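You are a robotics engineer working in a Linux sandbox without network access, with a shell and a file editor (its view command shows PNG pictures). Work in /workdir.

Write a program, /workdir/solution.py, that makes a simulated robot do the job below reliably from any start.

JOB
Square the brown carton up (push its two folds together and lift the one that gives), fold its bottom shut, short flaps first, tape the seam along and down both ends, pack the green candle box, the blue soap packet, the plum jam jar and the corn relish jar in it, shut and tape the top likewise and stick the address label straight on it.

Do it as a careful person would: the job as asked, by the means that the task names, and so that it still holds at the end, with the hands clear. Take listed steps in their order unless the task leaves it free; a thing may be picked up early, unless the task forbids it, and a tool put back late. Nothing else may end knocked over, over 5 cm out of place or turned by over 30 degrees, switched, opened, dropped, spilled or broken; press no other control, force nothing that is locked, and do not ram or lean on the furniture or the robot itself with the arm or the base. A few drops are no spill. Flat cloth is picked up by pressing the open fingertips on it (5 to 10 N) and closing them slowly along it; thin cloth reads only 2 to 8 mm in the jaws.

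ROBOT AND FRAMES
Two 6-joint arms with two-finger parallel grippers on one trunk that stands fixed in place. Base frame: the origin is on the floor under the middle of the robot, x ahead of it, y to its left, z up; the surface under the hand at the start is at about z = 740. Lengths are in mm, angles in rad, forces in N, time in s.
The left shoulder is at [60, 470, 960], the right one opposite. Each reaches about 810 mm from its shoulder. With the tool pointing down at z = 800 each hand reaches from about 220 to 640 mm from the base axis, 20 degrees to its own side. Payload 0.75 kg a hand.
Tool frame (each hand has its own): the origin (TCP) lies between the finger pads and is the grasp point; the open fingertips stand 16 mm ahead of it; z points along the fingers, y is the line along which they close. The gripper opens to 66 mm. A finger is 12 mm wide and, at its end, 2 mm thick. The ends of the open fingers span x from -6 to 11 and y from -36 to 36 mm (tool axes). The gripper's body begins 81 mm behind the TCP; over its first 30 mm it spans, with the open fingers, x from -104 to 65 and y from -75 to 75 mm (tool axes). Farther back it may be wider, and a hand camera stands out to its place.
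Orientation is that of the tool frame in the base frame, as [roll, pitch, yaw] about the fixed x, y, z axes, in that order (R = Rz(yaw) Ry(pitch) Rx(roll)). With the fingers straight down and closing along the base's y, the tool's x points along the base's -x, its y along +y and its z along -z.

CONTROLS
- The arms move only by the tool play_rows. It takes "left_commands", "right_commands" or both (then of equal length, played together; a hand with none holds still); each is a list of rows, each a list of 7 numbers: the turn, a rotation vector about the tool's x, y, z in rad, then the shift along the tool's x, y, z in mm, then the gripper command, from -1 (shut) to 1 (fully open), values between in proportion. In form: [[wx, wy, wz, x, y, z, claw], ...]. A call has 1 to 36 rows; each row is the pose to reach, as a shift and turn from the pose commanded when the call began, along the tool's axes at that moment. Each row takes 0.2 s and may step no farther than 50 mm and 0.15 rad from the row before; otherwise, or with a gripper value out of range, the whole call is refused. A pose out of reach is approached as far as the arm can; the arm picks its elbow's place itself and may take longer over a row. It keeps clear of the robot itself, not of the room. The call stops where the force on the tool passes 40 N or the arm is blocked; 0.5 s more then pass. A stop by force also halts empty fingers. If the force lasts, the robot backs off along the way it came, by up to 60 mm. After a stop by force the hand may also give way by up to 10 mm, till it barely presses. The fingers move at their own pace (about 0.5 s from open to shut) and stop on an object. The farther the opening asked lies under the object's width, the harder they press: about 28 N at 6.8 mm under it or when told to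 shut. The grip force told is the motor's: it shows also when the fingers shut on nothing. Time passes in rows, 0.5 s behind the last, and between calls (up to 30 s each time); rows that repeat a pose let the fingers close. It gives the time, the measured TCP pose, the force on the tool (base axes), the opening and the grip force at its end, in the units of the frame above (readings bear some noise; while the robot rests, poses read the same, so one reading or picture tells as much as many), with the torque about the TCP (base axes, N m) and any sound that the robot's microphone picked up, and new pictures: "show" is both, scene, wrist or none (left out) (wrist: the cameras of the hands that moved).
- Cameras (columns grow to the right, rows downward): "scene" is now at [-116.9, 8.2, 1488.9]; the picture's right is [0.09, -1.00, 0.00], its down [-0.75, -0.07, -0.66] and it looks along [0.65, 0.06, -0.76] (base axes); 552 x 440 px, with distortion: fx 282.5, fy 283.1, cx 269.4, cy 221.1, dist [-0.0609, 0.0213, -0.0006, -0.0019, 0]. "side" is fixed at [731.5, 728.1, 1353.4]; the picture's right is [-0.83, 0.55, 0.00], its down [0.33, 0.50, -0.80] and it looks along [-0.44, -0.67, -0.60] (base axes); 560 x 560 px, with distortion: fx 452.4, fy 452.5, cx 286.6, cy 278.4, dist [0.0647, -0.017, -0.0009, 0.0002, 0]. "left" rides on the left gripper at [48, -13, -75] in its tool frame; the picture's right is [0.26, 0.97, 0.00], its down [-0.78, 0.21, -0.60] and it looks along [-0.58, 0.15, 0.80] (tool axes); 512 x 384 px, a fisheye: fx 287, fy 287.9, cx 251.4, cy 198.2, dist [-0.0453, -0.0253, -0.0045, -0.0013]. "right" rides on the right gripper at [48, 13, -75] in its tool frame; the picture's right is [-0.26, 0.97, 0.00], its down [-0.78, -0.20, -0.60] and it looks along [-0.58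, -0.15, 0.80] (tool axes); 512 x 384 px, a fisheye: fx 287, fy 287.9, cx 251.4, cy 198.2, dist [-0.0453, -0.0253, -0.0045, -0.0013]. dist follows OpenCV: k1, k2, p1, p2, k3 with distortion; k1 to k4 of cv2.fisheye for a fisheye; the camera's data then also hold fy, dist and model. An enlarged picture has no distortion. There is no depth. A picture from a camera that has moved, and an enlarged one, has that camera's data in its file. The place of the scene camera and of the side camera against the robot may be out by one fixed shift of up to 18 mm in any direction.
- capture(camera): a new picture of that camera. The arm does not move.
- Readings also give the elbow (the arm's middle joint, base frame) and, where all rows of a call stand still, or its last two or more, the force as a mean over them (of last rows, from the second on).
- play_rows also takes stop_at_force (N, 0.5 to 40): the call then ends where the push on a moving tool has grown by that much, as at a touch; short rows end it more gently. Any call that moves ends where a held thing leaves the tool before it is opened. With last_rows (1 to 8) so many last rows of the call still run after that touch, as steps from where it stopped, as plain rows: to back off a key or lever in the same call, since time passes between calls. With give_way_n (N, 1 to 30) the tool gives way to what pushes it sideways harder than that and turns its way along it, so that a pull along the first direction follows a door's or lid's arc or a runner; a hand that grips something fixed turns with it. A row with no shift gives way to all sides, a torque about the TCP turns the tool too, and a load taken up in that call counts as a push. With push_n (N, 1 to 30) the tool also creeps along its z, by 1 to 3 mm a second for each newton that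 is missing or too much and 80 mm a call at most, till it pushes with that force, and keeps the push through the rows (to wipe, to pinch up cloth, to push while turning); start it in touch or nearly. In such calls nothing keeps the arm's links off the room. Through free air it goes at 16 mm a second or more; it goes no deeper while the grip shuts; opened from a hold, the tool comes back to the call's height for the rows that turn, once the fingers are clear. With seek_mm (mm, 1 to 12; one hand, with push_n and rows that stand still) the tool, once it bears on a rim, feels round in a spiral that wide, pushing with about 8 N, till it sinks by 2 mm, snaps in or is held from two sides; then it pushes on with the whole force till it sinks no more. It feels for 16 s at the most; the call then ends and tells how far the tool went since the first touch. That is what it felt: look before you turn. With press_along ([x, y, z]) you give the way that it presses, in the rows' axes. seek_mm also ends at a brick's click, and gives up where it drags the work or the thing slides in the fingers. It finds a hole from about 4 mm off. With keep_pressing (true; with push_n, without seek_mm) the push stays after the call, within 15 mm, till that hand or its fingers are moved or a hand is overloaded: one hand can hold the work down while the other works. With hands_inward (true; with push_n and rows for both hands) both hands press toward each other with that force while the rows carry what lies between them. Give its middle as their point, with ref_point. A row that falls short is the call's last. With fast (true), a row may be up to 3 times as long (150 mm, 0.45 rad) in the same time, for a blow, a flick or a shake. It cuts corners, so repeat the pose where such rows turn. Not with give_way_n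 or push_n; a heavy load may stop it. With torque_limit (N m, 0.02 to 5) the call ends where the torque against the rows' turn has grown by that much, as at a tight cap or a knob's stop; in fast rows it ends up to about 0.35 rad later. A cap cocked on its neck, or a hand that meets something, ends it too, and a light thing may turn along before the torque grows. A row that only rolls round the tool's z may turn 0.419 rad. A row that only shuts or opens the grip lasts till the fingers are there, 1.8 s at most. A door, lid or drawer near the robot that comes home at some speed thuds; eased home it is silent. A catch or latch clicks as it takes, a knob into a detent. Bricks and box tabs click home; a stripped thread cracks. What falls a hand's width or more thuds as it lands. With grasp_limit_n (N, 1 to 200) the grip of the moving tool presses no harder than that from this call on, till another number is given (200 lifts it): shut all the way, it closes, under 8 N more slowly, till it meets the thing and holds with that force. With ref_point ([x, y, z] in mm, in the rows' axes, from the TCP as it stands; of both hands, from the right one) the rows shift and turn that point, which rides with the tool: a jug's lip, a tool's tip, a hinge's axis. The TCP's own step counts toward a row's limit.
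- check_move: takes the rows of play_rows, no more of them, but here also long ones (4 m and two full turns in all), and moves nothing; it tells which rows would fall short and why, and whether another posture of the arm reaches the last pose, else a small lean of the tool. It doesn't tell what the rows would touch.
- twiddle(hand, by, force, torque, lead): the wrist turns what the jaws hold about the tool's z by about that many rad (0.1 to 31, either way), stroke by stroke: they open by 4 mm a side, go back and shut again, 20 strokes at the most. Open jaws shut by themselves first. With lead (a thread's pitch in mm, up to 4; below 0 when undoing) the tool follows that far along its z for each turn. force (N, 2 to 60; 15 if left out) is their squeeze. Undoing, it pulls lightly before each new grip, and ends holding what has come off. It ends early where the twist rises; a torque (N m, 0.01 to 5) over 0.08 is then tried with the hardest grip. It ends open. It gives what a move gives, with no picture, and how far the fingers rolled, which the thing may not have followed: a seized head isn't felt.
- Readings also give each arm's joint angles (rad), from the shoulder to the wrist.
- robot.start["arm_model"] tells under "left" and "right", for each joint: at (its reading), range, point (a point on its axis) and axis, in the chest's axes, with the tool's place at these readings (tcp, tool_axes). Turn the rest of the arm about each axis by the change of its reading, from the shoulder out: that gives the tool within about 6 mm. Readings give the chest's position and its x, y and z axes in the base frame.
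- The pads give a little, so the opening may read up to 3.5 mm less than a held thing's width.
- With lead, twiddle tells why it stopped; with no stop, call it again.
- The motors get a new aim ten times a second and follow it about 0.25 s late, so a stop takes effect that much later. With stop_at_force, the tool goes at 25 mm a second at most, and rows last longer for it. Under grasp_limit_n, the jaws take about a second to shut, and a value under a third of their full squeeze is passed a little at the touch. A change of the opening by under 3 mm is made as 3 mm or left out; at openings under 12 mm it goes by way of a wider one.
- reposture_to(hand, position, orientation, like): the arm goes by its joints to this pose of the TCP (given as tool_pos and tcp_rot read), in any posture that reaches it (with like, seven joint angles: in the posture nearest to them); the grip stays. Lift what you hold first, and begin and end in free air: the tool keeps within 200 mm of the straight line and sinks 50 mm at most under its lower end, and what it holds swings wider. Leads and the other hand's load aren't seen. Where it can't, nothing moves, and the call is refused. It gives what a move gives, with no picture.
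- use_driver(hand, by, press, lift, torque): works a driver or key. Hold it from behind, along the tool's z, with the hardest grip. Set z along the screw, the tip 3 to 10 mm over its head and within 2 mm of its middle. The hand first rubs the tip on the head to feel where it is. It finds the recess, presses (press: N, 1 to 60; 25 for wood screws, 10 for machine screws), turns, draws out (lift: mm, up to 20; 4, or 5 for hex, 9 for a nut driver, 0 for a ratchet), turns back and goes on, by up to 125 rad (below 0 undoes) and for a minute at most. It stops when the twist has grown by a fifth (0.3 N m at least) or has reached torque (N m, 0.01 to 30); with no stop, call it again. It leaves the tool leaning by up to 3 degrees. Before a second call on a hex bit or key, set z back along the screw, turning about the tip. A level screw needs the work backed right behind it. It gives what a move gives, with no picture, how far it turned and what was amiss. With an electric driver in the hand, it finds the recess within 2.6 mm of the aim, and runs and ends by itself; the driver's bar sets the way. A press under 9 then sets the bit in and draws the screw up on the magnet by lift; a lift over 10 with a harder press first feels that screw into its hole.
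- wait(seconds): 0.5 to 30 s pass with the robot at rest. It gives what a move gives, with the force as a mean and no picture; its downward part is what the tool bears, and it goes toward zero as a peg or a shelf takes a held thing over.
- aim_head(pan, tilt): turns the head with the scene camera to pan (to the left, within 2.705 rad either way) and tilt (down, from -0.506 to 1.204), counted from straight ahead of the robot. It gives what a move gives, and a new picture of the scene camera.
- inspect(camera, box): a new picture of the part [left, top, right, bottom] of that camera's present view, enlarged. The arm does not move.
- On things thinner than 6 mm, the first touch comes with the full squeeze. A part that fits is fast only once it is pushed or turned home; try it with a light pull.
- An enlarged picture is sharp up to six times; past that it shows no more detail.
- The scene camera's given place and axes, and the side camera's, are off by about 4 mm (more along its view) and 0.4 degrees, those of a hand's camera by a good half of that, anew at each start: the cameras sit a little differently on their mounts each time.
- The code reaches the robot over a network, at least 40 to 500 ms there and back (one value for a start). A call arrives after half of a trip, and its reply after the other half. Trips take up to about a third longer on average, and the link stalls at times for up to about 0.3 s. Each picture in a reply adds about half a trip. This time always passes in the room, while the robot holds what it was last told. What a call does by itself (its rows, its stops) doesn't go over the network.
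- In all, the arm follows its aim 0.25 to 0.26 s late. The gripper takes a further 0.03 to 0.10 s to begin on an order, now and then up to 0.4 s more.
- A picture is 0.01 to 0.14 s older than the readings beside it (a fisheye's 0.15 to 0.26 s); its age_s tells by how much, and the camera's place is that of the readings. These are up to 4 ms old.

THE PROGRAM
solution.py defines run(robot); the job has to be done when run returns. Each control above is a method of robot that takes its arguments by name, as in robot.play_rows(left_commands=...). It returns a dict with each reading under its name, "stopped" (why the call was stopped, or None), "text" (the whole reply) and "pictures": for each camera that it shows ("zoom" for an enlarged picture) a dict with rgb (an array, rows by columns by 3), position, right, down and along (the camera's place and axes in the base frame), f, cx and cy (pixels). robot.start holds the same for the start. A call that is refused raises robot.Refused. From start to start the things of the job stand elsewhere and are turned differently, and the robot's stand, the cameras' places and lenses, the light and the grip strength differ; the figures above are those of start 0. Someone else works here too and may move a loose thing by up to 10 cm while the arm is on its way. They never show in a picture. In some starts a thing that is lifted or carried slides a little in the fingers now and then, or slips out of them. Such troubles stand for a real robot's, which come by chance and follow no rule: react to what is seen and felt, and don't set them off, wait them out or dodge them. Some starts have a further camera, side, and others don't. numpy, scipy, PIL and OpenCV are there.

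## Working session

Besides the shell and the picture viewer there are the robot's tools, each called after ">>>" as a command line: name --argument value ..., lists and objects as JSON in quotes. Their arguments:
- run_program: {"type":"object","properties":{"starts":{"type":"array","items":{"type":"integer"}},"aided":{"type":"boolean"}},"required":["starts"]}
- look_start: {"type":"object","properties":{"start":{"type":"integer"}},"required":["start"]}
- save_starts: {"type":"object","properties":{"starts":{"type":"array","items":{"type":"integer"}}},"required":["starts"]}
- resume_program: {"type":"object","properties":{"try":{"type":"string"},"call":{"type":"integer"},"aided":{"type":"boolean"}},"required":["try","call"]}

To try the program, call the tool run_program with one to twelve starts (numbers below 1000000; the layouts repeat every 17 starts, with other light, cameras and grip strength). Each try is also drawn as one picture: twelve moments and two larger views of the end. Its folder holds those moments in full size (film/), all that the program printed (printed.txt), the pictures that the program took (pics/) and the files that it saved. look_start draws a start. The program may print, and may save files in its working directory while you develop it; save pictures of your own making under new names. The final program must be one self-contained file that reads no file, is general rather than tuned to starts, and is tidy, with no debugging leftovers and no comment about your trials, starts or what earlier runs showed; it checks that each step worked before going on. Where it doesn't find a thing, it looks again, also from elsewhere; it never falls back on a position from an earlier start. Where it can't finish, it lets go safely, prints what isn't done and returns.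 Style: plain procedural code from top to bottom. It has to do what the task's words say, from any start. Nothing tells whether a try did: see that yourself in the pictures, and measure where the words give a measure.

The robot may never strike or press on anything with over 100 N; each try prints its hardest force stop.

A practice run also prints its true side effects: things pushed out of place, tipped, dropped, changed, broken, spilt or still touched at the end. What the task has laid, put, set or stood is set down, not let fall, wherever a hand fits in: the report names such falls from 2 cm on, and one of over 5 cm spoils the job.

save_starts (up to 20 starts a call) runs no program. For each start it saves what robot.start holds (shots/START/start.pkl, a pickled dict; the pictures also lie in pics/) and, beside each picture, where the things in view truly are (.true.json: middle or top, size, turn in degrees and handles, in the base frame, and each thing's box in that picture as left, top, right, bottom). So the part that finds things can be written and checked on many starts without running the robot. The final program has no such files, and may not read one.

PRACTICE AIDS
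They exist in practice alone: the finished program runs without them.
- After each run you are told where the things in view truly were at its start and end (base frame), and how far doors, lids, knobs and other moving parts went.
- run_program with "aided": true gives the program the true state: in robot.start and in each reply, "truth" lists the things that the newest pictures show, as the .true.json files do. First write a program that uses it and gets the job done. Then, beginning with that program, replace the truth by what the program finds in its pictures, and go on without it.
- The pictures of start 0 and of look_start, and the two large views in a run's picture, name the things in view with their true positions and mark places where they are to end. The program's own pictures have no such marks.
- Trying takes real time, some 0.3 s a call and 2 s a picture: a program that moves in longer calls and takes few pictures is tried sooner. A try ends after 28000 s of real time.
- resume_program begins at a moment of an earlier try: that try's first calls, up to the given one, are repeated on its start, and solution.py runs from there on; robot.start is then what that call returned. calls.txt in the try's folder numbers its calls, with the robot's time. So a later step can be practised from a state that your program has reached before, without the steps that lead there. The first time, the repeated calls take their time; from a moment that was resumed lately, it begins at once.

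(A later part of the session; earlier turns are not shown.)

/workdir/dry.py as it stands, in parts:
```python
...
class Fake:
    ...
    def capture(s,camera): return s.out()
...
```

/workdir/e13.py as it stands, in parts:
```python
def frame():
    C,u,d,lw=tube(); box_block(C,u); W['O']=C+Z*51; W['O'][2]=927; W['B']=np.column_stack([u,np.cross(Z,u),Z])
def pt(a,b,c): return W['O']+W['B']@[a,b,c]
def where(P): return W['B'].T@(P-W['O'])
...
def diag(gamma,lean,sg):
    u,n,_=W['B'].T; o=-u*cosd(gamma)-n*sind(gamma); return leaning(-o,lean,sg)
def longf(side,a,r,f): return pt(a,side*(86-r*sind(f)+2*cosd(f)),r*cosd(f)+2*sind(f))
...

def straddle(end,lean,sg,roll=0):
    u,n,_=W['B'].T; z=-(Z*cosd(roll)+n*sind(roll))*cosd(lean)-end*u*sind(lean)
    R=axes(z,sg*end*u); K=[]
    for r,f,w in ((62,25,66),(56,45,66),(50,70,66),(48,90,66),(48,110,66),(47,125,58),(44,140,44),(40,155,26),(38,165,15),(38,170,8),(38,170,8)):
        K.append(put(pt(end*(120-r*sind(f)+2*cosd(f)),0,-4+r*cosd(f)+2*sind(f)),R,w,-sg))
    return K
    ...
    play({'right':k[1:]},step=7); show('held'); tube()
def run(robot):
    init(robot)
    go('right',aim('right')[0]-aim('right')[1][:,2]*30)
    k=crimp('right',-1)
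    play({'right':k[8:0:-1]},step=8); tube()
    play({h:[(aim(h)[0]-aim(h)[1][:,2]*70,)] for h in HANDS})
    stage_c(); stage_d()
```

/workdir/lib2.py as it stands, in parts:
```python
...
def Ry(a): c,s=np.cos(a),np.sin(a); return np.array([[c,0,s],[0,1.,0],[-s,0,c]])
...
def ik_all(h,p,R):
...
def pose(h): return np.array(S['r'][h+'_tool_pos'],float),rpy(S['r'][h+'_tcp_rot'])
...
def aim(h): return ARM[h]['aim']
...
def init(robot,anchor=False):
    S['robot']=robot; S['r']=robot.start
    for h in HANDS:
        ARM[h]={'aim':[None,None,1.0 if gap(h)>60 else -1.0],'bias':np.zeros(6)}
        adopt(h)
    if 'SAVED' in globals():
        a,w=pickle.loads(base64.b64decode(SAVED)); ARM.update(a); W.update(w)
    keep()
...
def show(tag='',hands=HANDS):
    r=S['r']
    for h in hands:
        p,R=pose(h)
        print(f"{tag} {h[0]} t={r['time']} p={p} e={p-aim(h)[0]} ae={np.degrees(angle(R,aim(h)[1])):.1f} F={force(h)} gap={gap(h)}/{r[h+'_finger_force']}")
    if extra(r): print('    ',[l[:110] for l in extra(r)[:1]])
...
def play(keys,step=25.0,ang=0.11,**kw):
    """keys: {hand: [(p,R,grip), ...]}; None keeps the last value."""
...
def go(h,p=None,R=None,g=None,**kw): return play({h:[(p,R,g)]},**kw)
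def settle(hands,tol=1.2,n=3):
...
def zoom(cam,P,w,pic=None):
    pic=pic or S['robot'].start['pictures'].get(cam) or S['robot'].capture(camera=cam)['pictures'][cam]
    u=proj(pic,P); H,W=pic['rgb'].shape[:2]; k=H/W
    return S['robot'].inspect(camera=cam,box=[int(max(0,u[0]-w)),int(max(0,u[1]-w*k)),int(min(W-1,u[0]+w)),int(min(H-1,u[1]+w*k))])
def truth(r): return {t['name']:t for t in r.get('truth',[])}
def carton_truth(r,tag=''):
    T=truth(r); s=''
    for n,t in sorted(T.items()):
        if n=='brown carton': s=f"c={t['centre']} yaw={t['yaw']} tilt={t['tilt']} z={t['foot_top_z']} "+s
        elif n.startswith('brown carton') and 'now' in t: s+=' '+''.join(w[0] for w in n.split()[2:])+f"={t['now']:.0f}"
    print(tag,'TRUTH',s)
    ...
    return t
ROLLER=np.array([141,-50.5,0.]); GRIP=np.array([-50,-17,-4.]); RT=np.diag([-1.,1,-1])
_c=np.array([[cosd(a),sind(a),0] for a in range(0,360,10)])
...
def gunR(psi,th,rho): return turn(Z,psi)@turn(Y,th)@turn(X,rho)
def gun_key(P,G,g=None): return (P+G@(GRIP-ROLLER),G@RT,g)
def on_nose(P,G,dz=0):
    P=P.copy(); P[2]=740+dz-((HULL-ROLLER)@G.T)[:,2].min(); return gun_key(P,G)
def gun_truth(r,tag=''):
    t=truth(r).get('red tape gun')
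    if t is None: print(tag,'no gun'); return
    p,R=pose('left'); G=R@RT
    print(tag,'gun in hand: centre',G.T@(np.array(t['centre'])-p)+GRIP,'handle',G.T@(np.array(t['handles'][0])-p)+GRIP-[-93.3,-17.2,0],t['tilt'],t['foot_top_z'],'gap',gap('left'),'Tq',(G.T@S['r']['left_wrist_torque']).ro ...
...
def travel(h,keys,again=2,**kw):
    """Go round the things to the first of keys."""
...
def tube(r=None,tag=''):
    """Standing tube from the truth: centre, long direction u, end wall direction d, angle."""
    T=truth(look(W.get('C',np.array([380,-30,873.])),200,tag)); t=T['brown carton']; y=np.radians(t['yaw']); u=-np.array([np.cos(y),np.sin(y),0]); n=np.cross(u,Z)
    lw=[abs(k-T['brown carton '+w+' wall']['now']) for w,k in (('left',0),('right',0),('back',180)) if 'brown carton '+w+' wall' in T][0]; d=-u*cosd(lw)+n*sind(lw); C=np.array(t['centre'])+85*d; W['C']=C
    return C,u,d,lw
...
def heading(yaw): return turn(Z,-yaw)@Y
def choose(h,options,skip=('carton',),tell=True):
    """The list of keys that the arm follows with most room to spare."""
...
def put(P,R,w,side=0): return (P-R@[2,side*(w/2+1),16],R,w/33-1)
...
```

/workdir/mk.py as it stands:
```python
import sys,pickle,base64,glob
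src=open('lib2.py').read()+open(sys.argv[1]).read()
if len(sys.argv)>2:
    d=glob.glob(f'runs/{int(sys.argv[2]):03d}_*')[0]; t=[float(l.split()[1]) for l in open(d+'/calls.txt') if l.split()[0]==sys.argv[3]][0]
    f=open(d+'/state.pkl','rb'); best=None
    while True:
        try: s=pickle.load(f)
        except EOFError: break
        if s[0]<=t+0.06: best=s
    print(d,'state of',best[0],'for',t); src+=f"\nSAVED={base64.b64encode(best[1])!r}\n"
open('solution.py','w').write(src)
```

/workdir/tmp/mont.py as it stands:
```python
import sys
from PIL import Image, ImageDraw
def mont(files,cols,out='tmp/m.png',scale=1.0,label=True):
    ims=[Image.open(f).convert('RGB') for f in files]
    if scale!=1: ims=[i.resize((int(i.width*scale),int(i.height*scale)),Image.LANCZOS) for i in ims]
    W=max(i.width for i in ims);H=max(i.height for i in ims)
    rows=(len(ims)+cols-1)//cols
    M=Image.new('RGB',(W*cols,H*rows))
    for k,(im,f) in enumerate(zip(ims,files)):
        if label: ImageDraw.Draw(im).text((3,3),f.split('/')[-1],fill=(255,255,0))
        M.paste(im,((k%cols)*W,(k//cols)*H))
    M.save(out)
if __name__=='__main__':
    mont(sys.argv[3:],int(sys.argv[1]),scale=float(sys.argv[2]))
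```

View /workdir/tmp/m.png

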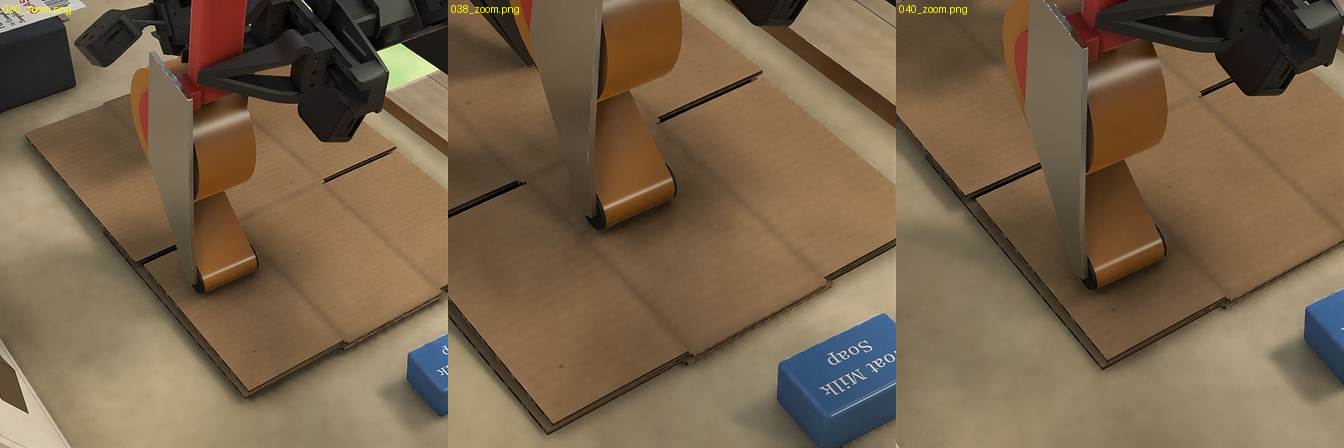

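```bash
cd /workdir && python3 - <<'E'
s=open('/workdir/e13.py').read()
s=s[:s.index('def straddle')]
s+='''
def gun(a,c,beta,b=0):
    u=W['B'][:,0]; return gun_key(pt(a,b,c),gunR(np.degrees(np.arctan2(-u[1],-u[0])),beta,90),-1)
def roller(): 
    p,R=pose('left'); return where(p+R@RT@(ROLLER-GRIP))
def see(tag,P=None,w=110,cams=('scene',)):
    for cam in cams: r=zoom(cam,pt(*roller()) if P is None else P,w if cam=='side' else w*0.5,W.get(cam))
    carton_truth(r,tag); show(tag); print('   roller',roller(),[ (n,t) for n,t in truth(r).items() if 'tape' in n and 'gun' not in n])
'''
open('/workdir/g0.py','w').write(s)
s+='''
def run(robot):
    init(robot); frame(); sg=1 if aim('right')[1][2,0]>0 else -1
    k=lambda g,c,a=40: put(pt(a,0,c),diag(g,50,sg),66)
    play({'right':[k(40,40),k(35,90),k(5,90)]},step=14); settle(['right'])
    play({'right':[k(5,50),k(5,0),k(35,-8)]},step=7); show('held'); tube()
    g=truth(zoom('side',np.array([550,306,769.]),150))['red tape gun']; c=np.array(g['centre']); psi=g['yaw']; print(g)
    G=gunR(psi,0,0); N=c+G@ROLLER; H,R,_=gun_key(N,G); h='left'
    keys=[(H+Z*80,R,0.6),(H+Z*40,R,0.6),(H,R,0.6)]+[on_nose(N,gunR(psi,th,rho),-1)[:2]+(-1,) for th,rho in [(10,0),(25,10),(40,30),(55,50),(70,70)]]
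    keys+=[gun_key(N+Z*60,gunR(psi,75,90),-1),gun_key(N+Z*190,gunR(psi,78,90),-1),gun(60,45,85,80),gun(-120,45,92,80),gun(-165,20,95,30),gun(-165,-50,95)]
    rest=[gun(-136,-50,95),gun(-136,14,95),gun(0,14,60),gun(136,14,45),gun(136,-60,35),gun(140,-60,70)]
    choose(h,[keys+rest],skip=('carton','red','table')); print(ARM[h]['next'][::8].round(2).tolist())
    travel(h,keys); play({h:keys[1:2]}); settle([h])
    go(h,H,step=15); play({h:[(None,None,-1),(None,),(None,)]})
    play({h:keys[3:8]},step=15,ang=0.08); play({h:keys[8:]},step=25,ang=0.08); settle([h])
    gun_truth(zoom('side',pt(-165,0,0),110)); see('start')
'''
open('/workdir/g1.py','w').write(s)
E
python3 mk.py g1.py 50 114 && python3 dry.py 3 2>&1 | cut -c1-900 | grep -v "TRUTH\|\[''\]"
```

```text
runs/050_start3 state of 231.3 for 231.5
DRY: jump right [367.5  11.6 936.7] [-0.05, 0.01, -0.03, 0.44, 0.08, -0.52]
held l t=8.5 p=[ 225.    48.7 1070.9] e=[0. 0. 0.] ae=0.0 F=[0.  0.3 0.1] gap=65.9/0.0
held r t=8.5 p=[369.1   9.7 930.8] e=[ 1.  -0.2  0. ] ae=0.2 F=[-0.7  0.5 -1. ] gap=66.0/0.1
{'name': 'red tape gun', 'centre': [550.0, 306.0, 769.0], 'size': [307.0, 125.0, 58.0], 'yaw': -82.0, 'tilt': 0, 'foot_top_z': [740.0, 798.0], 'handles': [[520.0, 396.0, 769.0]]}
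Traceback (most recent call last):
  File "/workdir/dry.py", line 50, in <module>
    try: M['run'](R)
         ~~~~~~~~^^^
  File "solution.py", line 356, in run
    choose(h,[keys+rest],skip=('carton','red','table')); print(ARM[h]['next'][::8].round(2).tolist())
    ~~~~~~^^^^^^^^^^^^^^^^^^^^^^^^^^^^^^^^^^^^^^^^^^^^^
  File "solution.py", line 313, in choose
    if best is None: raise Trouble(f'the {h} hand cannot reach {options[0][0][0]}')
                     ^^^^^^^^^^^^^^^^^^^^^^^^^^^^^^^^^^^^^^^^^^^^^^^^^^^^^^^^^^^^^^
<run_path>.Trouble: the left hand cannot reach [526.2 353.1 845. ]
```

```bash
cd /workdir && cat > tmp/gk.py <<'E'
import sys; sys.path.insert(0,'/workdir')
from lib2 import *
exec(open('/workdir/g0.py').read())
for C,yaw in (((349,-11),34),((370,10),40),((380,0),48)):
  u=heading(yaw); W['O']=np.array([*C,927.]); W['B']=np.column_stack([u,np.cross(Z,u),Z]); print(C,yaw)
  c=np.array([550,306,769.]); psi=-82; G=gunR(psi,0,0); N=c+G@ROLLER; H,R,_=gun_key(N,G)
  keys=[(H,R,0.6)]+[on_nose(N,gunR(psi,th,rho),-1)[:2]+(-1,) for th,rho in [(25,10),(55,50),(70,70)]]
  keys+=[gun_key(N+Z*60,gunR(psi,75,90),-1),gun_key(N+Z*190,gunR(psi,78,90),-1),gun(60,45,85,80),gun(-120,45,92,80),gun(-165,20,95,30),gun(-165,-50,95)]
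  keys+=[gun(-136,-50,95),gun(-136,14,95),gun(0,14,60),gun(136,14,45),gun(136,-60,35),gun(140,-60,70)]
  for k in (keys if yaw==34 else keys[9:]): print(k[0],[q.round(2).tolist() for q in ik_all('left',k[0],k[1])][:2])
E
python3 tmp/gk.py
```

```text
(349, -11) 34
[526.2 353.1 765. ] [[0.25, 0.72, 1.51, -0.0, 0.92, -1.19], [0.25, 0.72, 1.51, 3.14, -0.92, 1.96]]
[529.  334.7 851.8] [[0.46, 0.65, 1.38, -0.48, 1.26, -0.82], [0.46, 0.65, 1.38, 2.66, -1.26, 2.32]]
[531.4 252.5 930.2] [[0.8, 0.64, 1.5, -1.26, 1.35, -0.55], [0.8, 0.64, 1.5, 1.88, -1.35, 2.59]]
[529.5 198.1 944. ] [[0.89, 0.67, 1.59, -1.61, 1.33, -0.56], [0.89, 0.67, 1.59, 1.53, -1.33, 2.58]]
[ 521.2  176.8 1022.2] [[0.88, 0.43, 1.81, -1.93, 1.15, -0.56], [0.88, 0.43, 1.81, 1.21, -1.15, 2.58]]
[ 522.6  166.8 1152.8] [[0.9, 0.26, 1.58, -1.73, 1.06, -1.04], [0.9, 0.26, 1.58, 1.41, -1.06, 2.1]]
[ 310.2   67.4 1165.2] [[1.29, -0.13, 2.04, -1.95, 0.76, -0.98], [1.29, -0.13, 2.04, 1.19, -0.76, 2.16]]
[ 196.4 -101.3 1161.7] [[1.63, 0.38, 1.38, -1.68, 1.05, -1.39], [1.63, 0.38, 1.38, 1.46, -1.05, 1.75]]
[ 207.2 -174.7 1134.4] [[1.61, 0.68, 0.97, -1.62, 1.01, -1.57], [1.61, 0.68, 0.97, 1.52, -1.01, 1.57]]
[ 232.1 -191.5 1064.4] [[1.56, 0.8, 0.98, -1.71, 0.98, -1.41], [1.56, 0.8, 0.98, 1.43, -0.98, 1.74]]
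[ 248.3 -167.5 1064.4] [[1.53, 0.7, 1.16, -1.78, 0.97, -1.3], [1.53, 0.7, 1.16, 1.36, -0.97, 1.84]]
[ 248.3 -167.5 1128.4] [[1.53, 0.65, 1.04, -1.66, 0.94, -1.51], [1.53, 0.65, 1.04, 1.48, -0.94, 1.63]]
[ 389.5   41.9 1123.2] [[1.09, 0.09, 1.93, -2.24, 0.66, -0.26], [1.09, 0.09, 1.93, 0.9, -0.66, 2.88]]
[ 490.6  191.8 1099.7] [[0.56, -0.0, 2.13, 3.08, 0.56, 0.84], [0.56, -0.0, 2.13, -0.06, -0.56, -2.3]]
[ 505.1  213.3 1004. ] [[0.48, 0.23, 2.23, 2.99, 0.9, 1.05], [0.48, 0.23, 2.23, -0.15, -0.9, -2.09]]
[ 449.5  130.9 1057.9] [[0.79, 0.1, 2.17, -2.84, 0.73, 0.12], [0.79, 0.1, 2.17, 0.3, -0.73, -3.02]]
(370, 10) 40
[ 234.9 -157.3 1064.4] [[1.53, 0.61, 1.34, -1.89, 0.89, -1.17], [1.53, 0.61, 1.34, 1.25, -0.89, 1.97]]
[ 253.5 -135.1 1064.4] [[1.49, 0.54, 1.46, -1.96, 0.87, -1.09], [1.49, 0.54, 1.46, 1.18, -0.87, 2.05]]
[ 253.5 -135.1 1128.4] [[1.49, 0.46, 1.35, -1.81, 0.82, -1.32], [1.49, 0.46, 1.35, 1.33, -0.82, 1.82]]
[ 415.8   58.4 1123.2] [[0.95, 0.07, 1.96, -2.61, 0.52, 0.06], [0.95, 0.07, 1.96, 0.53, -0.52, -3.09]]
[ 532.1  196.9 1099.7] [[0.43, 0.11, 1.99, 2.64, 0.59, 1.21], [0.43, 0.11, 1.99, -0.5, -0.59, -1.93]]
[ 548.7  216.7 1004. ] [[0.36, 0.33, 2.06, 2.69, 0.88, 1.26], [0.36, 0.33, 2.06, -0.45, -0.88, -1.88]]
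[ 484.8  140.6 1057.9] [[0.64, 0.16, 2.1, 3.04, 0.68, 0.42], [0.64, 0.16, 2.1, -0.1, -0.68, -2.72]]
(380, 0) 48
[ 222.9 -146.8 1064.4] [[1.51, 0.51, 1.5, -2.07, 0.78, -1.01], [1.51, 0.51, 1.5, 1.08, -0.78, 2.14]]
[ 244.4 -127.4 1064.4] [[1.46, 0.46, 1.59, -2.14, 0.76, -0.93], [1.46, 0.46, 1.59, 1.0, -0.76, 2.21]]
[ 244.4 -127.4 1128.4] [[1.46, 0.38, 1.5, -1.96, 0.68, -1.17], [1.46, 0.38, 1.5, 1.18, -0.68, 1.97]]
[ 432.1   41.5 1123.2] [[0.87, 0.12, 1.88, -3.08, 0.44, 0.46], [0.87, 0.12, 1.88, 0.07, -0.44, -2.68]]
[ 566.5  162.5 1099.7] [[0.4, 0.27, 1.77, 2.34, 0.62, 1.49], [0.4, 0.27, 1.77, -0.81, -0.62, -1.65]]
[ 585.7  179.9 1004. ] [[0.35, 0.47, 1.81, 2.46, 0.84, 1.46], [0.35, 0.47, 1.81, -0.69, -0.84, -1.68]]
[ 511.9  113.4 1057.9] [[0.58, 0.27, 1.93, 2.72, 0.67, 0.69], [0.58, 0.27, 1.93, -0.42, -0.67, -2.45]]
```

```bash
cd /workdir
sed -i 's/GRIP=np.array(\[-50,-17,-4.\]); RT=np.diag(\[-1.,1,-1\])/GRIP=np.array([-55,-17,-4.]); RT=turn(Y,14)@np.diag([1.,-1,-1])/' lib2.py && sed -i "s/p,R=pose('left'); G=R@RT$/p,R=pose('left'); G=R@RT.T/" lib2.py && sed -i 's/R@RT@(ROLLER/R@RT.T@(ROLLER/' g0.py g1.py && grep -n "RT" lib2.py g0.py | cut -c1-160; python3 tmp/gk.py | cut -c1-130 | head -24; python3 mk.py g1.py 50 114 && python3 dry.py 3 2>&1 | cut -c1-900 | grep -v "TRUTH\|\[''\]"
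```

```text
lib2.py:184:ROLLER=np.array([141,-50.5,0.]); GRIP=np.array([-55,-17,-4.]); RT=turn(Y,14)@np.diag([1.,-1,-1])
lib2.py:188:def gun_key(P,G,g=None): return (P+G@(GRIP-ROLLER),G@RT,g)
lib2.py:194:    p,R=pose('left'); G=R@RT.T
g0.py:17:    p,R=pose('left'); return where(p+R@RT.T@(ROLLER-GRIP))
(349, -11) 34
[525.5 358.1 765. ] [[0.33, 0.78, 1.4, -0.25, 1.08, 2.17], [0.33, 0.78, 1.4, 2.89, -1.08, -0.97]]
[528.4 339.2 853.9] [[0.52, 0.76, 1.25, -0.64, 1.47, 2.4], [0.52, 0.76, 1.25, 2.5, -1.47, -0.75]]
[531.  255.4 934.3] [[0.82, 0.77, 1.4, -1.38, 1.57, 2.64], [0.82, 0.77, 1.4, 1.76, -1.57, -0.51]]
[529.3 199.8 948.7] [[0.89, 0.8, 1.51, -1.74, 1.55, 2.64], [0.89, 0.8, 1.51, 1.4, -1.55, -0.5]]
[ 521.   178.1 1027. ] [[0.89, 0.55, 1.77, -2.08, 1.4, 2.69], [0.89, 0.55, 1.77, 1.06, -1.4, -0.45]]
[ 522.5  167.8 1157.7] [[0.89, 0.34, 1.61, -2.0, 1.23, 2.3], [0.89, 0.34, 1.61, 1.15, -1.23, -0.84]]
[ 310.4   67.7 1170.2] [[1.28, -0.05, 2.11, -2.29, 1.01, 2.48], [1.28, -0.05, 2.11, 0.85, -1.01, -0.66]]
[ 196.3 -101.4 1166.7] [[1.62, 0.42, 1.46, -2.01, 1.15, 2.01], [1.62, 0.42, 1.46, 1.13, -1.15, -1.13]]
[ 207.  -175.1 1139.3] [[1.59, 0.7, 1.07, -1.97, 1.06, 1.86], [1.59, 0.7, 1.07, 1.17, -1.06, -1.28]]
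[ 231.8 -191.9 1069.3] [[1.55, 0.85, 1.03, -2.05, 1.07, 2.0], [1.55, 0.85, 1.03, 1.09, -1.07, -1.14]]
[ 248.1 -167.8 1069.3] [[1.51, 0.76, 1.21, -2.11, 1.09, 2.1], [1.51, 0.76, 1.21, 1.03, -1.09, -1.05]]
[ 248.1 -167.8 1133.3] [[1.51, 0.68, 1.13, -2.03, 1.01, 1.94], [1.51, 0.68, 1.13, 1.11, -1.01, -1.2]]
[ 390.9   44.  1127.5] [[1.14, 0.2, 1.93, -2.34, 0.99, 3.0], [1.14, 0.2, 1.93, 0.81, -0.99, -0.14]]
[ 492.6  194.8 1103.3] [[0.66, 0.08, 2.16, -2.83, 0.87, -2.59], [0.66, 0.08, 2.16, 0.31, -0.87, 0.55]]
[ 507.4  216.7 1006.9] [[0.59, 0.31, 2.23, -2.92, 1.12, -2.29], [0.59, 0.31, 2.23, 0.22, -1.12, 0.85]]
[ 450.5  132.3 1062.6] [[0.83, 0.23, 2.17, -2.78, 1.1, -3.03], [0.83, 0.23, 2.17, 0.36, -1.1, 0.11]]
(370, 10) 40
[ 234.6 -157.6 1069.3] [[1.51, 0.67, 1.37, -2.22, 1.05, 2.23], [1.51, 0.67, 1.37, 0.92, -1.05, -0.91]]
[ 253.2 -135.4 1069.3] [[1.47, 0.61, 1.49, -2.28, 1.06, 2.31], [1.47, 0.61, 1.49, 0.87, -1.06, -0.84]]
[ 253.2 -135.4 1133.3] [[1.47, 0.51, 1.42, -2.19, 0.96, 2.15], [1.47, 0.51, 1.42, 0.95, -0.96, -0.99]]
[ 417.4   60.3 1127.5] [[1.0, 0.16, 1.98, -2.58, 0.88, -3.08], [1.0, 0.16, 1.98, 0.56, -0.88, 0.06]]
[ 534.3  199.6 1103.3] [[0.51, 0.16, 2.04, 3.13, 0.8, -2.33], [0.51, 0.16, 2.04, -0.01, -0.8, 0.81]]
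[ 551.3  219.9 1006.9] [[0.46, 0.39, 2.09, 3.1, 1.05, -2.14], [0.46, 0.39, 2.09, -0.05, -1.05, 1.0]]
runs/050_start3 state of 231.3 for 231.5
DRY: jump right [367.5  11.6 936.7] [-0.05, 0.01, -0.03, 0.44, 0.08, -0.52]
held l t=8.5 p=[ 225.    48.7 1070.9] e=[0. 0. 0.] ae=0.0 F=[0.  0.3 0.1] gap=65.9/0.0
held r t=8.5 p=[369.1   9.7 930.8] e=[ 1.  -0.2  0. ] ae=0.2 F=[-0.7  0.5 -1. ] gap=66.0/0.1
{'name': 'red tape gun', 'centre': [550.0, 306.0, 769.0], 'size': [307.0, 125.0, 58.0], 'yaw': -82.0, 'tilt': 0, 'foot_top_z': [740.0, 798.0], 'handles': [[520.0, 396.0, 769.0]]}
left option 0 margin 0.09 clear 49 q4 0.87
[[0.33, 0.64, 1.37, 2.91, -1.25, -1.02], [0.48, 0.77, 1.27, 2.59, -1.4, -0.79], [0.79, 0.76, 1.38, 1.85, -1.55, -0.52], [0.89, 0.55, 1.77, 1.06, -1.4, -0.45], [1.04, 0.16, 1.88, 1.03, -1.16, -0.74], [1.47, 0.14, 1.88, 1.0, -1.1, -0.87], [1.58, 0.75, 1.05, 1.14, -1.07, -1.24], [1.46, 0.55, 1.37, 1.04, -1.05, -0.94], [1.09, 0.16, 1.98, 0.76, -0.98, -0.06], [0.63, 0.18, 2.21, 0.27, -1.0, 0.7], [0.84, 0.23, 2.18, 0.37, -1.1, 0.11]]
 gun in hand: centre [ 295.9 -582.3    8.5] handle [ 394.3 -622.7   83.7] 0 [740.0, 798.0] gap 0.0 Tq [0.03, -0.02, 0.0]
start l t=37.9 p=[ 228.3 -193.2 1069.3] e=[ 0. -0. -0.] ae=0.0 F=[0.  0.3 0.1] gap=0.0/0.0
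start r t=37.9 p=[369.1   9.7 930.8] e=[ 1.  -0.2  0. ] ae=0.2 F=[-0.7  0.5 -1. ] gap=66.0/0.1
   roller [-165.    0.  -50.] []
DRY done 16 calls 38.1 s
```

>>> resume_program --try "050_start3" --call 114 --aided true

```text
start 3: the program crashed; ended at 243 s after 9 calls; force stops 0; side effects: farm carton back bottom is still touched; farm carton front bottom is still touched; picture: runs/051_start3/film.png
truly, at the start (base frame, mm): brown carton middle [415.0, 5.0, 742.0], turned -90.0 degrees; green candle box middle [415.0, 325.0, 760.0], turned 98.0 degrees; brown carton inside top [370.0, 5.0, 828.0], turned -90.0 degrees; blue soap packet middle [410.0, 198.0, 755.0], turned -4.0 degrees; plum jam jar middle [311.0, 368.0, 773.0], turned 159.0 degrees; corn relish jar middle [305.0, 205.0, 773.0], turned -90.0 degrees; address label middle [495.0, -400.0, 815.0], turned -90.0 degrees; red tape gun middle [550.0, 306.0, 769.0], turned -82.0 degrees; brown carton front bottom flap middle [321.0, 5.0, 742.0], turned to 0.0 degrees (shut 90.0, open 0.0); brown carton left bottom flap middle [325.0, 40.0, 749.0], turned to 0.0 degrees (shut 90.0, open 0.0); brown carton back bottom flap middle [321.0, -165.0, 752.0], turned to 0.0 degrees (shut 90.0, open 0.0); brown carton left wall middle [415.0, 40.0, 749.0], turned to 2.0 degrees (shut 90.0, open 0.0); brown carton back wall middle [415.0, -165.0, 752.0], turned to 178.0 degrees (shut 90.0, open 0.0); brown carton left top flap middle [505.0, 40.0, 749.0], turned to 0.0 degrees (shut 90.0, open 0.0); brown carton front top flap middle [509.0, 5.0, 742.0], turned to 0.0 degrees (shut 90.0, open 0.0); brown carton back top flap middle [509.0, -165.0, 752.0], turned to 0.0 degrees (shut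 90.0, open 0.0)
truly, at the end (base frame, mm): brown carton middle [254.0, -29.0, 876.0], turned -78.0 degrees; green candle box middle [415.0, 325.0, 760.0], turned 98.0 degrees; brown carton inside top [339.0, -11.0, 921.0], turned -78.0 degrees; blue soap packet middle [468.0, 235.0, 755.0], turned -4.0 degrees; plum jam jar middle [311.0, 368.0, 773.0], turned 159.0 degrees; corn relish jar middle [305.0, 205.0, 773.0], turned -90.0 degrees; address label middle [495.0, -400.0, 815.0], turned -90.0 degrees; brown carton back bottom flap middle [387.0, -7.0, 945.0], turned to 65.4 degrees (shut 90.0, open 0.0); brown carton left bottom flap middle [322.0, 63.0, 922.0], turned to 91.4 degrees (shut 90.0, open 0.0); brown carton front bottom flap middle [295.0, -20.0, 938.0], turned to 74.6 degrees (shut 90.0, open 0.0); brown carton back wall middle [425.0, 1.0, 876.0], turned to 92.2 degrees (shut 90.0, open 0.0); brown carton right bottom flap middle [357.0, -90.0, 922.0], turned to 91.7 degrees (shut 90.0, open 0.0); brown carton left wall middle [314.0, 105.0, 876.0], turned to 87.8 degrees (shut 90.0, open 0.0); brown carton right wall middle [365.0, -133.0, 876.0], turned to 87.8 degrees (shut 90.0, open 0.0); brown carton back top flap middle [420.0, 0.0, 782.0], turned to 6.9 degrees (shut 90.0, open 0.0); brown carton left top flap middle [314.0, 105.0, 786.0], turned to -0.0 degrees (shut 90.0, open 0.0)
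truly, parts that move: brown carton front bottom flap turns from 90 (shut) to 0 (open) degrees: 0 at the start, -1.4 to 86.3 on the way, 74.6 at the end; brown carton left bottom flap turns from 90 (shut) to 0 (open) degrees: 0 at the start, 0 to 130.5 on the way, 91.4 at the end; brown carton back bottom flap turns from 90 (shut) to 0 (open) degrees: 0 at the start, -1.5 to 90.3 on the way, 65.4 at the end; brown carton left wall turns from 90 (shut) to 0 (open) degrees: 2 at the start, 2 to 87.8 on the way, 87.8 at the end; brown carton back wall turns from 90 (shut) to 0 (open) degrees: 178 at the start, 92.2 to 178 on the way, 92.2 at the end; brown carton left top flap turns from 90 (shut) to 0 (open) degrees: 0 at the start, 0 to 0 on the way, -0 at the end; brown carton front top flap turns from 90 (shut) to 0 (open) degrees: 0 at the start, 0 to 1.3 on the way, 1.3 at the end; brown carton back top flap turns from 90 (shut) to 0 (open) degrees: 0 at the start, 0 to 6.9 on the way, 6.9 at the end
 TRUTH c=[277.0, 38.0, 876.0] yaw=-124.0 tilt=90 z=[826.0, 927.0]  bbf=90 btf=2 bw=92 fbf=43 lbf=91 ltf=-0 lw=88 rbf=92 rw=88
held l t=242.1 p=[ 223.4   50.4 1069. ] e=[-1.6  1.7 -1.9] ae=0.5 F=[ 0.  -1.5 -2.1] gap=44.1/0.0
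held r t=242.1 p=[374.8  11.5 957.9] e=[ 6.7  1.6 27.1] ae=3.5 F=[-5.3 -2.5 15.6] gap=64.4/0.0
 TRUTH c=[254.0, -29.0, 876.0] yaw=-78.0 tilt=90 z=[826.0, 927.0]  bbf=65 btf=7 bw=92 fbf=75 lbf=91 ltf=-0 lw=88 rbf=92 rw=88
Traceback (most recent call last):
  File "solution.py", line 351, in run
    g=truth(zoom('side',np.array([550,306,769.]),150))['red tape gun']; c=np.array(g['centre']); psi=g['yaw']; print(g)
      ~~~~~~~~~~~~~~~~~~~~~~~~~~~~~~~~~~~~~~~~~~~~~~~~^^^^^^^^^^^^^^^^
KeyError: 'red tape gun'
```

```bash
cd /workdir && python3 tmp/mont.py 2 0.9 $(ls runs/051_start3/pics/*zoom*.png | tail -3 | head -2); sed -n 103,108p runs/050_start3/calls.txt
```

```text
103 209.6 s play_rows
104 215.9 s play_rows
105 216.7 s play_rows
106 221.8 s play_rows
107 221.9 s inspect
108 223.8 s play_rows
```

View /workdir/tmp/m.png

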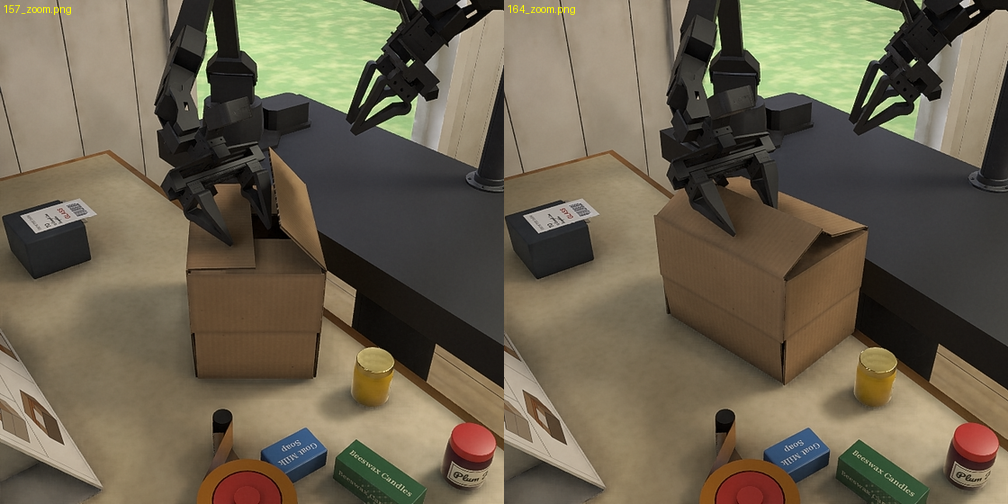

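```bash
cd /workdir
python3 - <<'E'
s=open('/workdir/g1.py').read()
a=s.index('    init(robot); frame(); sg='); b=s.index('    G=gunR(psi,0,0); N=')
s=s[:a]+'''    init(robot); frame(); u,n,_=W['B'].T; R=aim('right')[1]
    play({'right':[put(longf(-1,-15,64,f),R,0) for f in (70,50,38)]+[put(longf(-1,20,64,38)+Z*25,R,0)]},step=12)
    R=diag(40,45,-1); side=1 if R[:,1]@n<0 else -1
    play({'right':[put(longf(-1,80,58,38)+Z*25,R,66,side)]},step=20); settle(['right'])
    play({'right':[put(longf(-1,80,58,f),R,66,side) for f in (38,55,72,90)]+[put(longf(-1,80,58,90)-Z*6,R,66,side)]},step=7); show('held'); tube()
    play({'left':[(aim('left')[0]+n*20+Z*40,),(aim('left')[0]+n*100+Z*100,)]}); frame()
    g=truth(robot.capture(camera='scene'))['red tape gun']; c=np.array(g['centre']); psi=g['yaw']; print(g)
'''+s[b:]
open('/workdir/g1.py','w').write(s)
E
python3 mk.py g1.py 50 107 && python3 dry.py 3 2>&1 | cut -c1-200 | grep -v "TRUTH\|\[''\]"
```

```text
runs/050_start3 state of 221.8 for 221.9
held l t=8.1 p=[311.5  -9.7 942.5] e=[-0.  0.  0.] ae=0.0 F=[0.  0.3 0.1] gap=65.9/0.0
held r t=8.1 p=[383.6  22.9 936.1] e=[ 0.8 -0.1  0.3] ae=0.1 F=[-0.7  0.5 -1. ] gap=66.0/0.1
{'name': 'red tape gun', 'centre': [550.0, 306.0, 769.0], 'size': [307.0, 125.0, 58.0], 'yaw': -82.0, 'tilt': 0, 'foot_top_z': [740.0, 798.0], 'handles': [[520.0, 396.0, 769.0]]}
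left option 0 margin 0.09 clear 49 q4 0.87
[[0.33, 0.64, 1.37, 2.91, -1.25, -1.02], [0.48, 0.77, 1.27, 2.59, -1.4, -0.79], [0.79, 0.76, 1.38, 1.85, -1.55, -0.52], [0.89, 0.55, 1.77, 1.06, -1.4, -0.45], [1.04, 0.16, 1.88, 1.02, -1.16, -0.74], [
 gun in hand: centre [ 296.  -582.7   11.2] handle [ 394.3 -623.1   86.4] 0 [740.0, 798.0] gap 0.0 Tq [0.03, -0.02, 0.0]
start l t=39.4 p=[ 230.4 -195.1 1069.3] e=[ 0. -0. -0.] ae=0.0 F=[0.  0.3 0.1] gap=0.0/0.0
start r t=39.4 p=[383.6  22.9 936.1] e=[ 0.8 -0.1  0.3] ae=0.1 F=[-0.7  0.5 -1. ] gap=66.0/0.1
   roller [-165.    0.  -50.] []
DRY done 19 calls 39.6 s
```

>>> resume_program --try "050_start3" --call 107 --aided true

```text
start 3: the program crashed; ended at 232 s after 8 calls; force stops 0; side effects: farm carton back bottom is still touched; farm carton front bottom is still touched; picture: runs/052_start3/film.png
truly, at the start (base frame, mm): brown carton middle [415.0, 5.0, 742.0], turned -90.0 degrees; green candle box middle [415.0, 325.0, 760.0], turned 98.0 degrees; brown carton inside top [370.0, 5.0, 828.0], turned -90.0 degrees; blue soap packet middle [410.0, 198.0, 755.0], turned -4.0 degrees; plum jam jar middle [311.0, 368.0, 773.0], turned 159.0 degrees; corn relish jar middle [305.0, 205.0, 773.0], turned -90.0 degrees; address label middle [495.0, -400.0, 815.0], turned -90.0 degrees; red tape gun middle [550.0, 306.0, 769.0], turned -82.0 degrees; brown carton front bottom flap middle [321.0, 5.0, 742.0], turned to 0.0 degrees (shut 90.0, open 0.0); brown carton left bottom flap middle [325.0, 40.0, 749.0], turned to 0.0 degrees (shut 90.0, open 0.0); brown carton back bottom flap middle [321.0, -165.0, 752.0], turned to 0.0 degrees (shut 90.0, open 0.0); brown carton left wall middle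 [415.0, 40.0, 749.0], turned to 2.0 degrees (shut 90.0, open 0.0); brown carton back wall middle [415.0, -165.0, 752.0], turned to 178.0 degrees (shut 90.0, open 0.0); brown carton left top flap middle [505.0, 40.0, 749.0], turned to 0.0 degrees (shut 90.0, open 0.0); brown carton front top flap middle [509.0, 5.0, 742.0], turned to 0.0 degrees (shut 90.0, open 0.0); brown carton back top flap middle [509.0, -165.0, 752.0], turned to 0.0 degrees (shut 90.0, open 0.0)
truly, at the end (base frame, mm): brown carton middle [278.0, 37.0, 876.0], turned -124.0 degrees; green candle box middle [415.0, 325.0, 760.0], turned 98.0 degrees; brown carton inside top [351.0, -11.0, 921.0], turned -124.0 degrees; blue soap packet middle [468.0, 235.0, 755.0], turned -4.0 degrees; plum jam jar middle [311.0, 368.0, 773.0], turned 159.0 degrees; corn relish jar middle [305.0, 205.0, 773.0], turned -90.0 degrees; address label middle [495.0, -400.0, 815.0], turned -90.0 degrees; brown carton left bottom flap middle [391.0, 52.0, 922.0], turned to 91.4 degrees (shut 90.0, open 0.0); brown carton back bottom flap middle [383.0, -41.0, 927.0], turned to 90.1 degrees (shut 90.0, open 0.0); brown carton front bottom flap middle [314.0, 13.0, 927.0], turned to 90.2 degrees (shut 90.0, open 0.0); brown carton left wall middle [417.0, 87.0, 876.0], turned to 87.7 degrees (shut 90.0, open 0.0); brown carton back wall middle [419.0, -65.0, 876.0], turned to 92.3 degrees (shut 90.0, open 0.0); brown carton right bottom flap middle [306.0, -80.0, 922.0], turned to 91.7 degrees (shut 90.0, open 0.0); brown carton left top flap middle [417.0, 87.0, 787.0], turned to -0.0 degrees (shut 90.0, open 0.0); brown carton right wall middle [281.0, -115.0, 876.0], turned to 87.7 degrees (shut 90.0, open 0.0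); brown carton back top flap middle [419.0, -65.0, 783.0], turned to -0.2 degrees (shut 90.0, open 0.0)
truly, parts that move: brown carton front bottom flap turns from 90 (shut) to 0 (open) degrees: 0 at the start, -1.4 to 90.3 on the way, 90.2 at the end; brown carton left bottom flap turns from 90 (shut) to 0 (open) degrees: 0 at the start, 0 to 130.5 on the way, 91.4 at the end; brown carton back bottom flap turns from 90 (shut) to 0 (open) degrees: 0 at the start, -1.5 to 90.1 on the way, 90.1 at the end; brown carton left wall turns from 90 (shut) to 0 (open) degrees: 2 at the start, 2 to 87.8 on the way, 87.7 at the end; brown carton back wall turns from 90 (shut) to 0 (open) degrees: 178 at the start, 92.2 to 178 on the way, 92.3 at the end; brown carton left top flap turns from 90 (shut) to 0 (open) degrees: 0 at the start, 0 to 0 on the way, -0 at the end; brown carton front top flap turns from 90 (shut) to 0 (open) degrees: 0 at the start, 0 to 0.9 on the way, 0.9 at the end; brown carton back top flap turns from 90 (shut) to 0 (open) degrees: 0 at the start, -0.2 to 0.9 on the way, -0.2 at the end
 TRUTH c=[279.0, 36.0, 876.0] yaw=-124.0 tilt=90 z=[826.0, 927.0]  bbf=90 btf=1 bw=92 fbf=86 ftf=1 lbf=91 lw=88 rbf=92 rw=88
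held l t=229.6 p=[311.9 -11.2 947. ] e=[ 0.4 -1.5  4.5] ae=1.0 F=[-1.  -1.5  3.8] gap=44.1/0.5
held r t=229.6 p=[386.7  23.8 945.7] e=[ 3.9  0.7 10. ] ae=1.4 F=[1.1 0.5 8.3] gap=65.9/0.0
 TRUTH c=[279.0, 36.0, 876.0] yaw=-124.0 tilt=90 z=[826.0, 927.0]  bbf=90 bw=92 fbf=90 ftf=1 lbf=91 ltf=-0 lw=88 rbf=92 rw=88
 TRUTH c=[278.0, 37.0, 876.0] yaw=-124.0 tilt=90 z=[826.0, 927.0]  bbf=90 btf=-0 bw=92 fbf=90 lbf=91 ltf=-0 lw=88 rbf=92 rw=88
Traceback (most recent call last):
  File "solution.py", line 353, in run
    g=truth(robot.capture(camera='scene'))['red tape gun']; c=np.array(g['centre']); psi=g['yaw']; print(g)
      ~~~~~~~~~~~~~~~~~~~~~~~~~~~~~~~~~~~~^^^^^^^^^^^^^^^^
KeyError: 'red tape gun'
```

```bash
cd /workdir && tail -2 runs/052_start3/calls.txt && python3 - <<'E'
s=open('/workdir/g1.py').read()
a=s.index('    init(robot); frame(); u,n'); b=s.index('    G=gunR(psi,0,0); N=')
s=s[:a]+'''    init(robot); c=np.array([550,306,769.]); psi=-82
'''+s[b:]
s+='''    for a in (-150,-142,-136,-130,-124):
        go(h,*gun(a,-50,95),step=5); show(f'a={a}',[h])
    see('pressed',cams=('side','scene'))
    for c in (-30,-10):
        go(h,*gun(-124,c,95),step=5); see(f'c={c}',cams=('side','scene'))
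'''
open('/workdir/g1.py','w').write(s)
E
python3 mk.py g1.py 52 114 && python3 dry.py 3 2>&1 | cut -c1-200 | grep -v "TRUTH\|\[''\]" | tail -3
```

```text
114 231.7 s inspect
115 231.9 s capture
runs/052_start3 state of 231.6 for 231.7
c=-10 r t=37.8 p=[382.8  23.1 935.7] e=[0. 0. 0.] ae=0.0 F=[-0.7  0.5 -1. ] gap=65.9/0.1
   roller [-124.    -0.    -9.8] []
DRY done 23 calls 38.0 s
```

>>> resume_program --try "052_start3" --call 114 --aided true

```text
start 3: the program ran to its end; ended at 282 s after 33 calls; force stops 0; side effects: farm carton back bottom is still touched; farm carton front bottom is still touched; farm tape gun is still touched; picture: runs/053_start3/film.png
truly, at the start (base frame, mm): brown carton middle [415.0, 5.0, 742.0], turned -90.0 degrees; green candle box middle [415.0, 325.0, 760.0], turned 98.0 degrees; brown carton inside top [370.0, 5.0, 828.0], turned -90.0 degrees; blue soap packet middle [410.0, 198.0, 755.0], turned -4.0 degrees; plum jam jar middle [311.0, 368.0, 773.0], turned 159.0 degrees; corn relish jar middle [305.0, 205.0, 773.0], turned -90.0 degrees; address label middle [495.0, -400.0, 815.0], turned -90.0 degrees; red tape gun middle [550.0, 306.0, 769.0], turned -82.0 degrees; brown carton front bottom flap middle [321.0, 5.0, 742.0], turned to 0.0 degrees (shut 90.0, open 0.0); brown carton left bottom flap middle [325.0, 40.0, 749.0], turned to 0.0 degrees (shut 90.0, open 0.0); brown carton back bottom flap middle [321.0, -165.0, 752.0], turned to 0.0 degrees (shut 90.0, open 0.0); brown carton left wall middle [415.0, 40.0, 749.0], turned to 2.0 degrees (shut 90.0, open 0.0); brown carton back wall middle [415.0, -165.0, 752.0], turned to 178.0 degrees (shut 90.0, open 0.0); brown carton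 left top flap middle [505.0, 40.0, 749.0], turned to 0.0 degrees (shut 90.0, open 0.0); brown carton front top flap middle [509.0, 5.0, 742.0], turned to 0.0 degrees (shut 90.0, open 0.0); brown carton back top flap middle [509.0, -165.0, 752.0], turned to 0.0 degrees (shut 90.0, open 0.0)
truly, at the end (base frame, mm): brown carton middle [274.0, 41.0, 876.0], turned -124.0 degrees; green candle box middle [415.0, 325.0, 760.0], turned 98.0 degrees; brown carton inside top [346.0, -8.0, 921.0], turned -124.0 degrees; blue soap packet middle [468.0, 235.0, 755.0], turned -4.0 degrees; plum jam jar middle [311.0, 368.0, 773.0], turned 159.0 degrees; corn relish jar middle [305.0, 205.0, 773.0], turned -90.0 degrees; address label middle [495.0, -400.0, 815.0], turned -90.0 degrees; brown carton left bottom flap middle [387.0, 56.0, 921.0], turned to 92.9 degrees (shut 90.0, open 0.0); brown carton back bottom flap middle [379.0, -38.0, 931.0], turned to 84.3 degrees (shut 90.0, open 0.0); brown carton front bottom flap middle [310.0, 17.0, 931.0], turned to 85.4 degrees (shut 90.0, open 0.0); red tape gun middle [225.0, -179.0, 907.0], turned 80.0 degrees; brown carton left wall middle [413.0, 91.0, 876.0], turned to 87.7 degrees (shut 90.0, open 0.0); brown carton back wall middle [415.0, -61.0, 876.0], turned to 92.3 degrees (shut 90.0, open 0.0); brown carton right wall middle [277.0, -112.0, 876.0], turned to 87.7 degrees (shut 90.0, open 0.0); brown carton right bottom flap middle [302.0, -77.0, 922.0], turned to 91.7 degrees (shut 90.0, open 0.0); brown carton left top flap middle [413.0, 91.0, 786.0], turned to -0.0 degrees (shut 90.0, open 0.0)
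truly, parts that move: brown carton front bottom flap turns from 90 (shut) to 0 (open) degrees: 0 at the start, 0 to 90.4 on the way, 85.4 at the end; brown carton left bottom flap turns from 90 (shut) to 0 (open) degrees: 0 at the start, 0 to 96 on the way, 92.9 at the end; brown carton back bottom flap turns from 90 (shut) to 0 (open) degrees: 0 at the start, 0 to 90.3 on the way, 84.3 at the end; brown carton left wall turns from 90 (shut) to 0 (open) degrees: 2 at the start, 2 to 87.8 on the way, 87.7 at the end; brown carton back wall turns from 90 (shut) to 0 (open) degrees: 178 at the start, 92.2 to 178 on the way, 92.3 at the end; brown carton left top flap turns from 90 (shut) to 0 (open) degrees: 0 at the start, 0 to 0 on the way, -0 at the end; brown carton front top flap turns from 90 (shut) to 0 (open) degrees: 0 at the start, 0 to 0.9 on the way, 0.9 at the end; brown carton back top flap turns from 90 (shut) to 0 (open) degrees: 0 at the start, -7.6 to 2.9 on the way, 2.9 at the end
 far: 44 N']
!! 272.4 ['hardest press of base, trunk or arm so far: 44 N', 'stopped in row 6 (left hand): the arm was blocked; the commanded pose is now the measured one']
a=-136 l t=272.4 p=[ 243.4 -182.6 1001. ] e=[0. 0. 0.] ae=0.0 F=[ 0.   5.  -4.2] gap=21.8/24.3
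     ['hardest press of base, trunk or arm so far: 44 N']
!! 274.2 ['hardest press of base, trunk or arm so far: 44 N', 'stopped in row 6 (left hand): the arm was blocked; the commanded pose is now the measured one']
a=-130 l t=274.2 p=[ 244.3 -179.   989. ] e=[0. 0. 0.] ae=0.0 F=[ 0.5  4.  -3.7] gap=21.8/24.4
     ['hardest press of base, trunk or arm so far: 44 N']
!! 276.1 ['hardest press of base, trunk or arm so far: 44 N', 'stopped in row 6 (left hand): the arm was blocked; the commanded pose is now the measured one']
a=-124 l t=276.1 p=[ 245.1 -175.4  981.2] e=[0. 0. 0.] ae=0.0 F=[-1.8  1.7 -3.5] gap=21.8/24.2
     ['hardest press of base, trunk or arm so far: 44 N']
pressed TRUTH c=[274.0, 40.0, 876.0] yaw=-124.0 tilt=90 z=[826.0, 927.0]  bbf=85 bw=92 fbf=86 lbf=93 ltf=-0 lw=88 rbf=92 rw=88
pressed l t=276.1 p=[ 245.1 -175.4  981.2] e=[0. 0. 0.] ae=0.0 F=[-1.8  1.7 -3.5] gap=21.8/24.2
pressed r t=276.1 p=[386.9  26.8 949.9] e=[ 4.1  3.7 14.2] ae=2.0 F=[-1.1 -2.4  3.4] gap=65.5/0.1
     ['hardest press of base, trunk or arm so far: 44 N']
   roller [-134.1   24.9 -134. ] []
!! 278.6 ['hardest press of base, trunk or arm so far: 44 N', 'stopped in row 7 (left hand): the arm was blocked; the commanded pose is now the measured one']
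c=-30 TRUTH c=[274.0, 40.0, 876.0] yaw=-124.0 tilt=90 z=[826.0, 927.0]  bbf=85 bw=92 fbf=86 lbf=93 ltf=-0 lw=88 rbf=92 rw=88
c=-30 l t=278.6 p=[ 245.6 -173.   974.7] e=[0. 0. 0.] ae=0.0 F=[-0.5 -0.7 -2.9] gap=21.8/24.5
c=-30 r t=278.6 p=[387.   27.  950.4] e=[ 4.2  3.9 14.7] ae=2.1 F=[-1.2 -3.4  3.6] gap=65.5/0.0
     ['hardest press of base, trunk or arm so far: 44 N']
   roller [-132.8   29.  -140.2] []
!! 281.2 ['hardest press of base, trunk or arm so far: 44 N', 'stopped in row 7 (left hand): the arm was blocked; the commanded pose is now the measured one']
c=-10 TRUTH c=[274.0, 41.0, 876.0] yaw=-124.0 tilt=90 z=[826.0, 927.0]  bbf=84 bw=92 fbf=85 lbf=93 ltf=-0 lw=88 rbf=92 rw=88
c=-10 l t=281.2 p=[ 245.2 -171.9  967.9] e=[0. 0. 0.] ae=0.0 F=[-0.1 -1.5 -3.3] gap=21.8/24.5
c=-10 r t=281.2 p=[387.2  27.2 950.9] e=[ 4.4  4.1 15.2] ae=2.3 F=[-2.4 -1.8  3.9] gap=65.5/0.1
     ['hardest press of base, trunk or arm so far: 44 N']
   roller [-132.    34.2 -146.2] []
```

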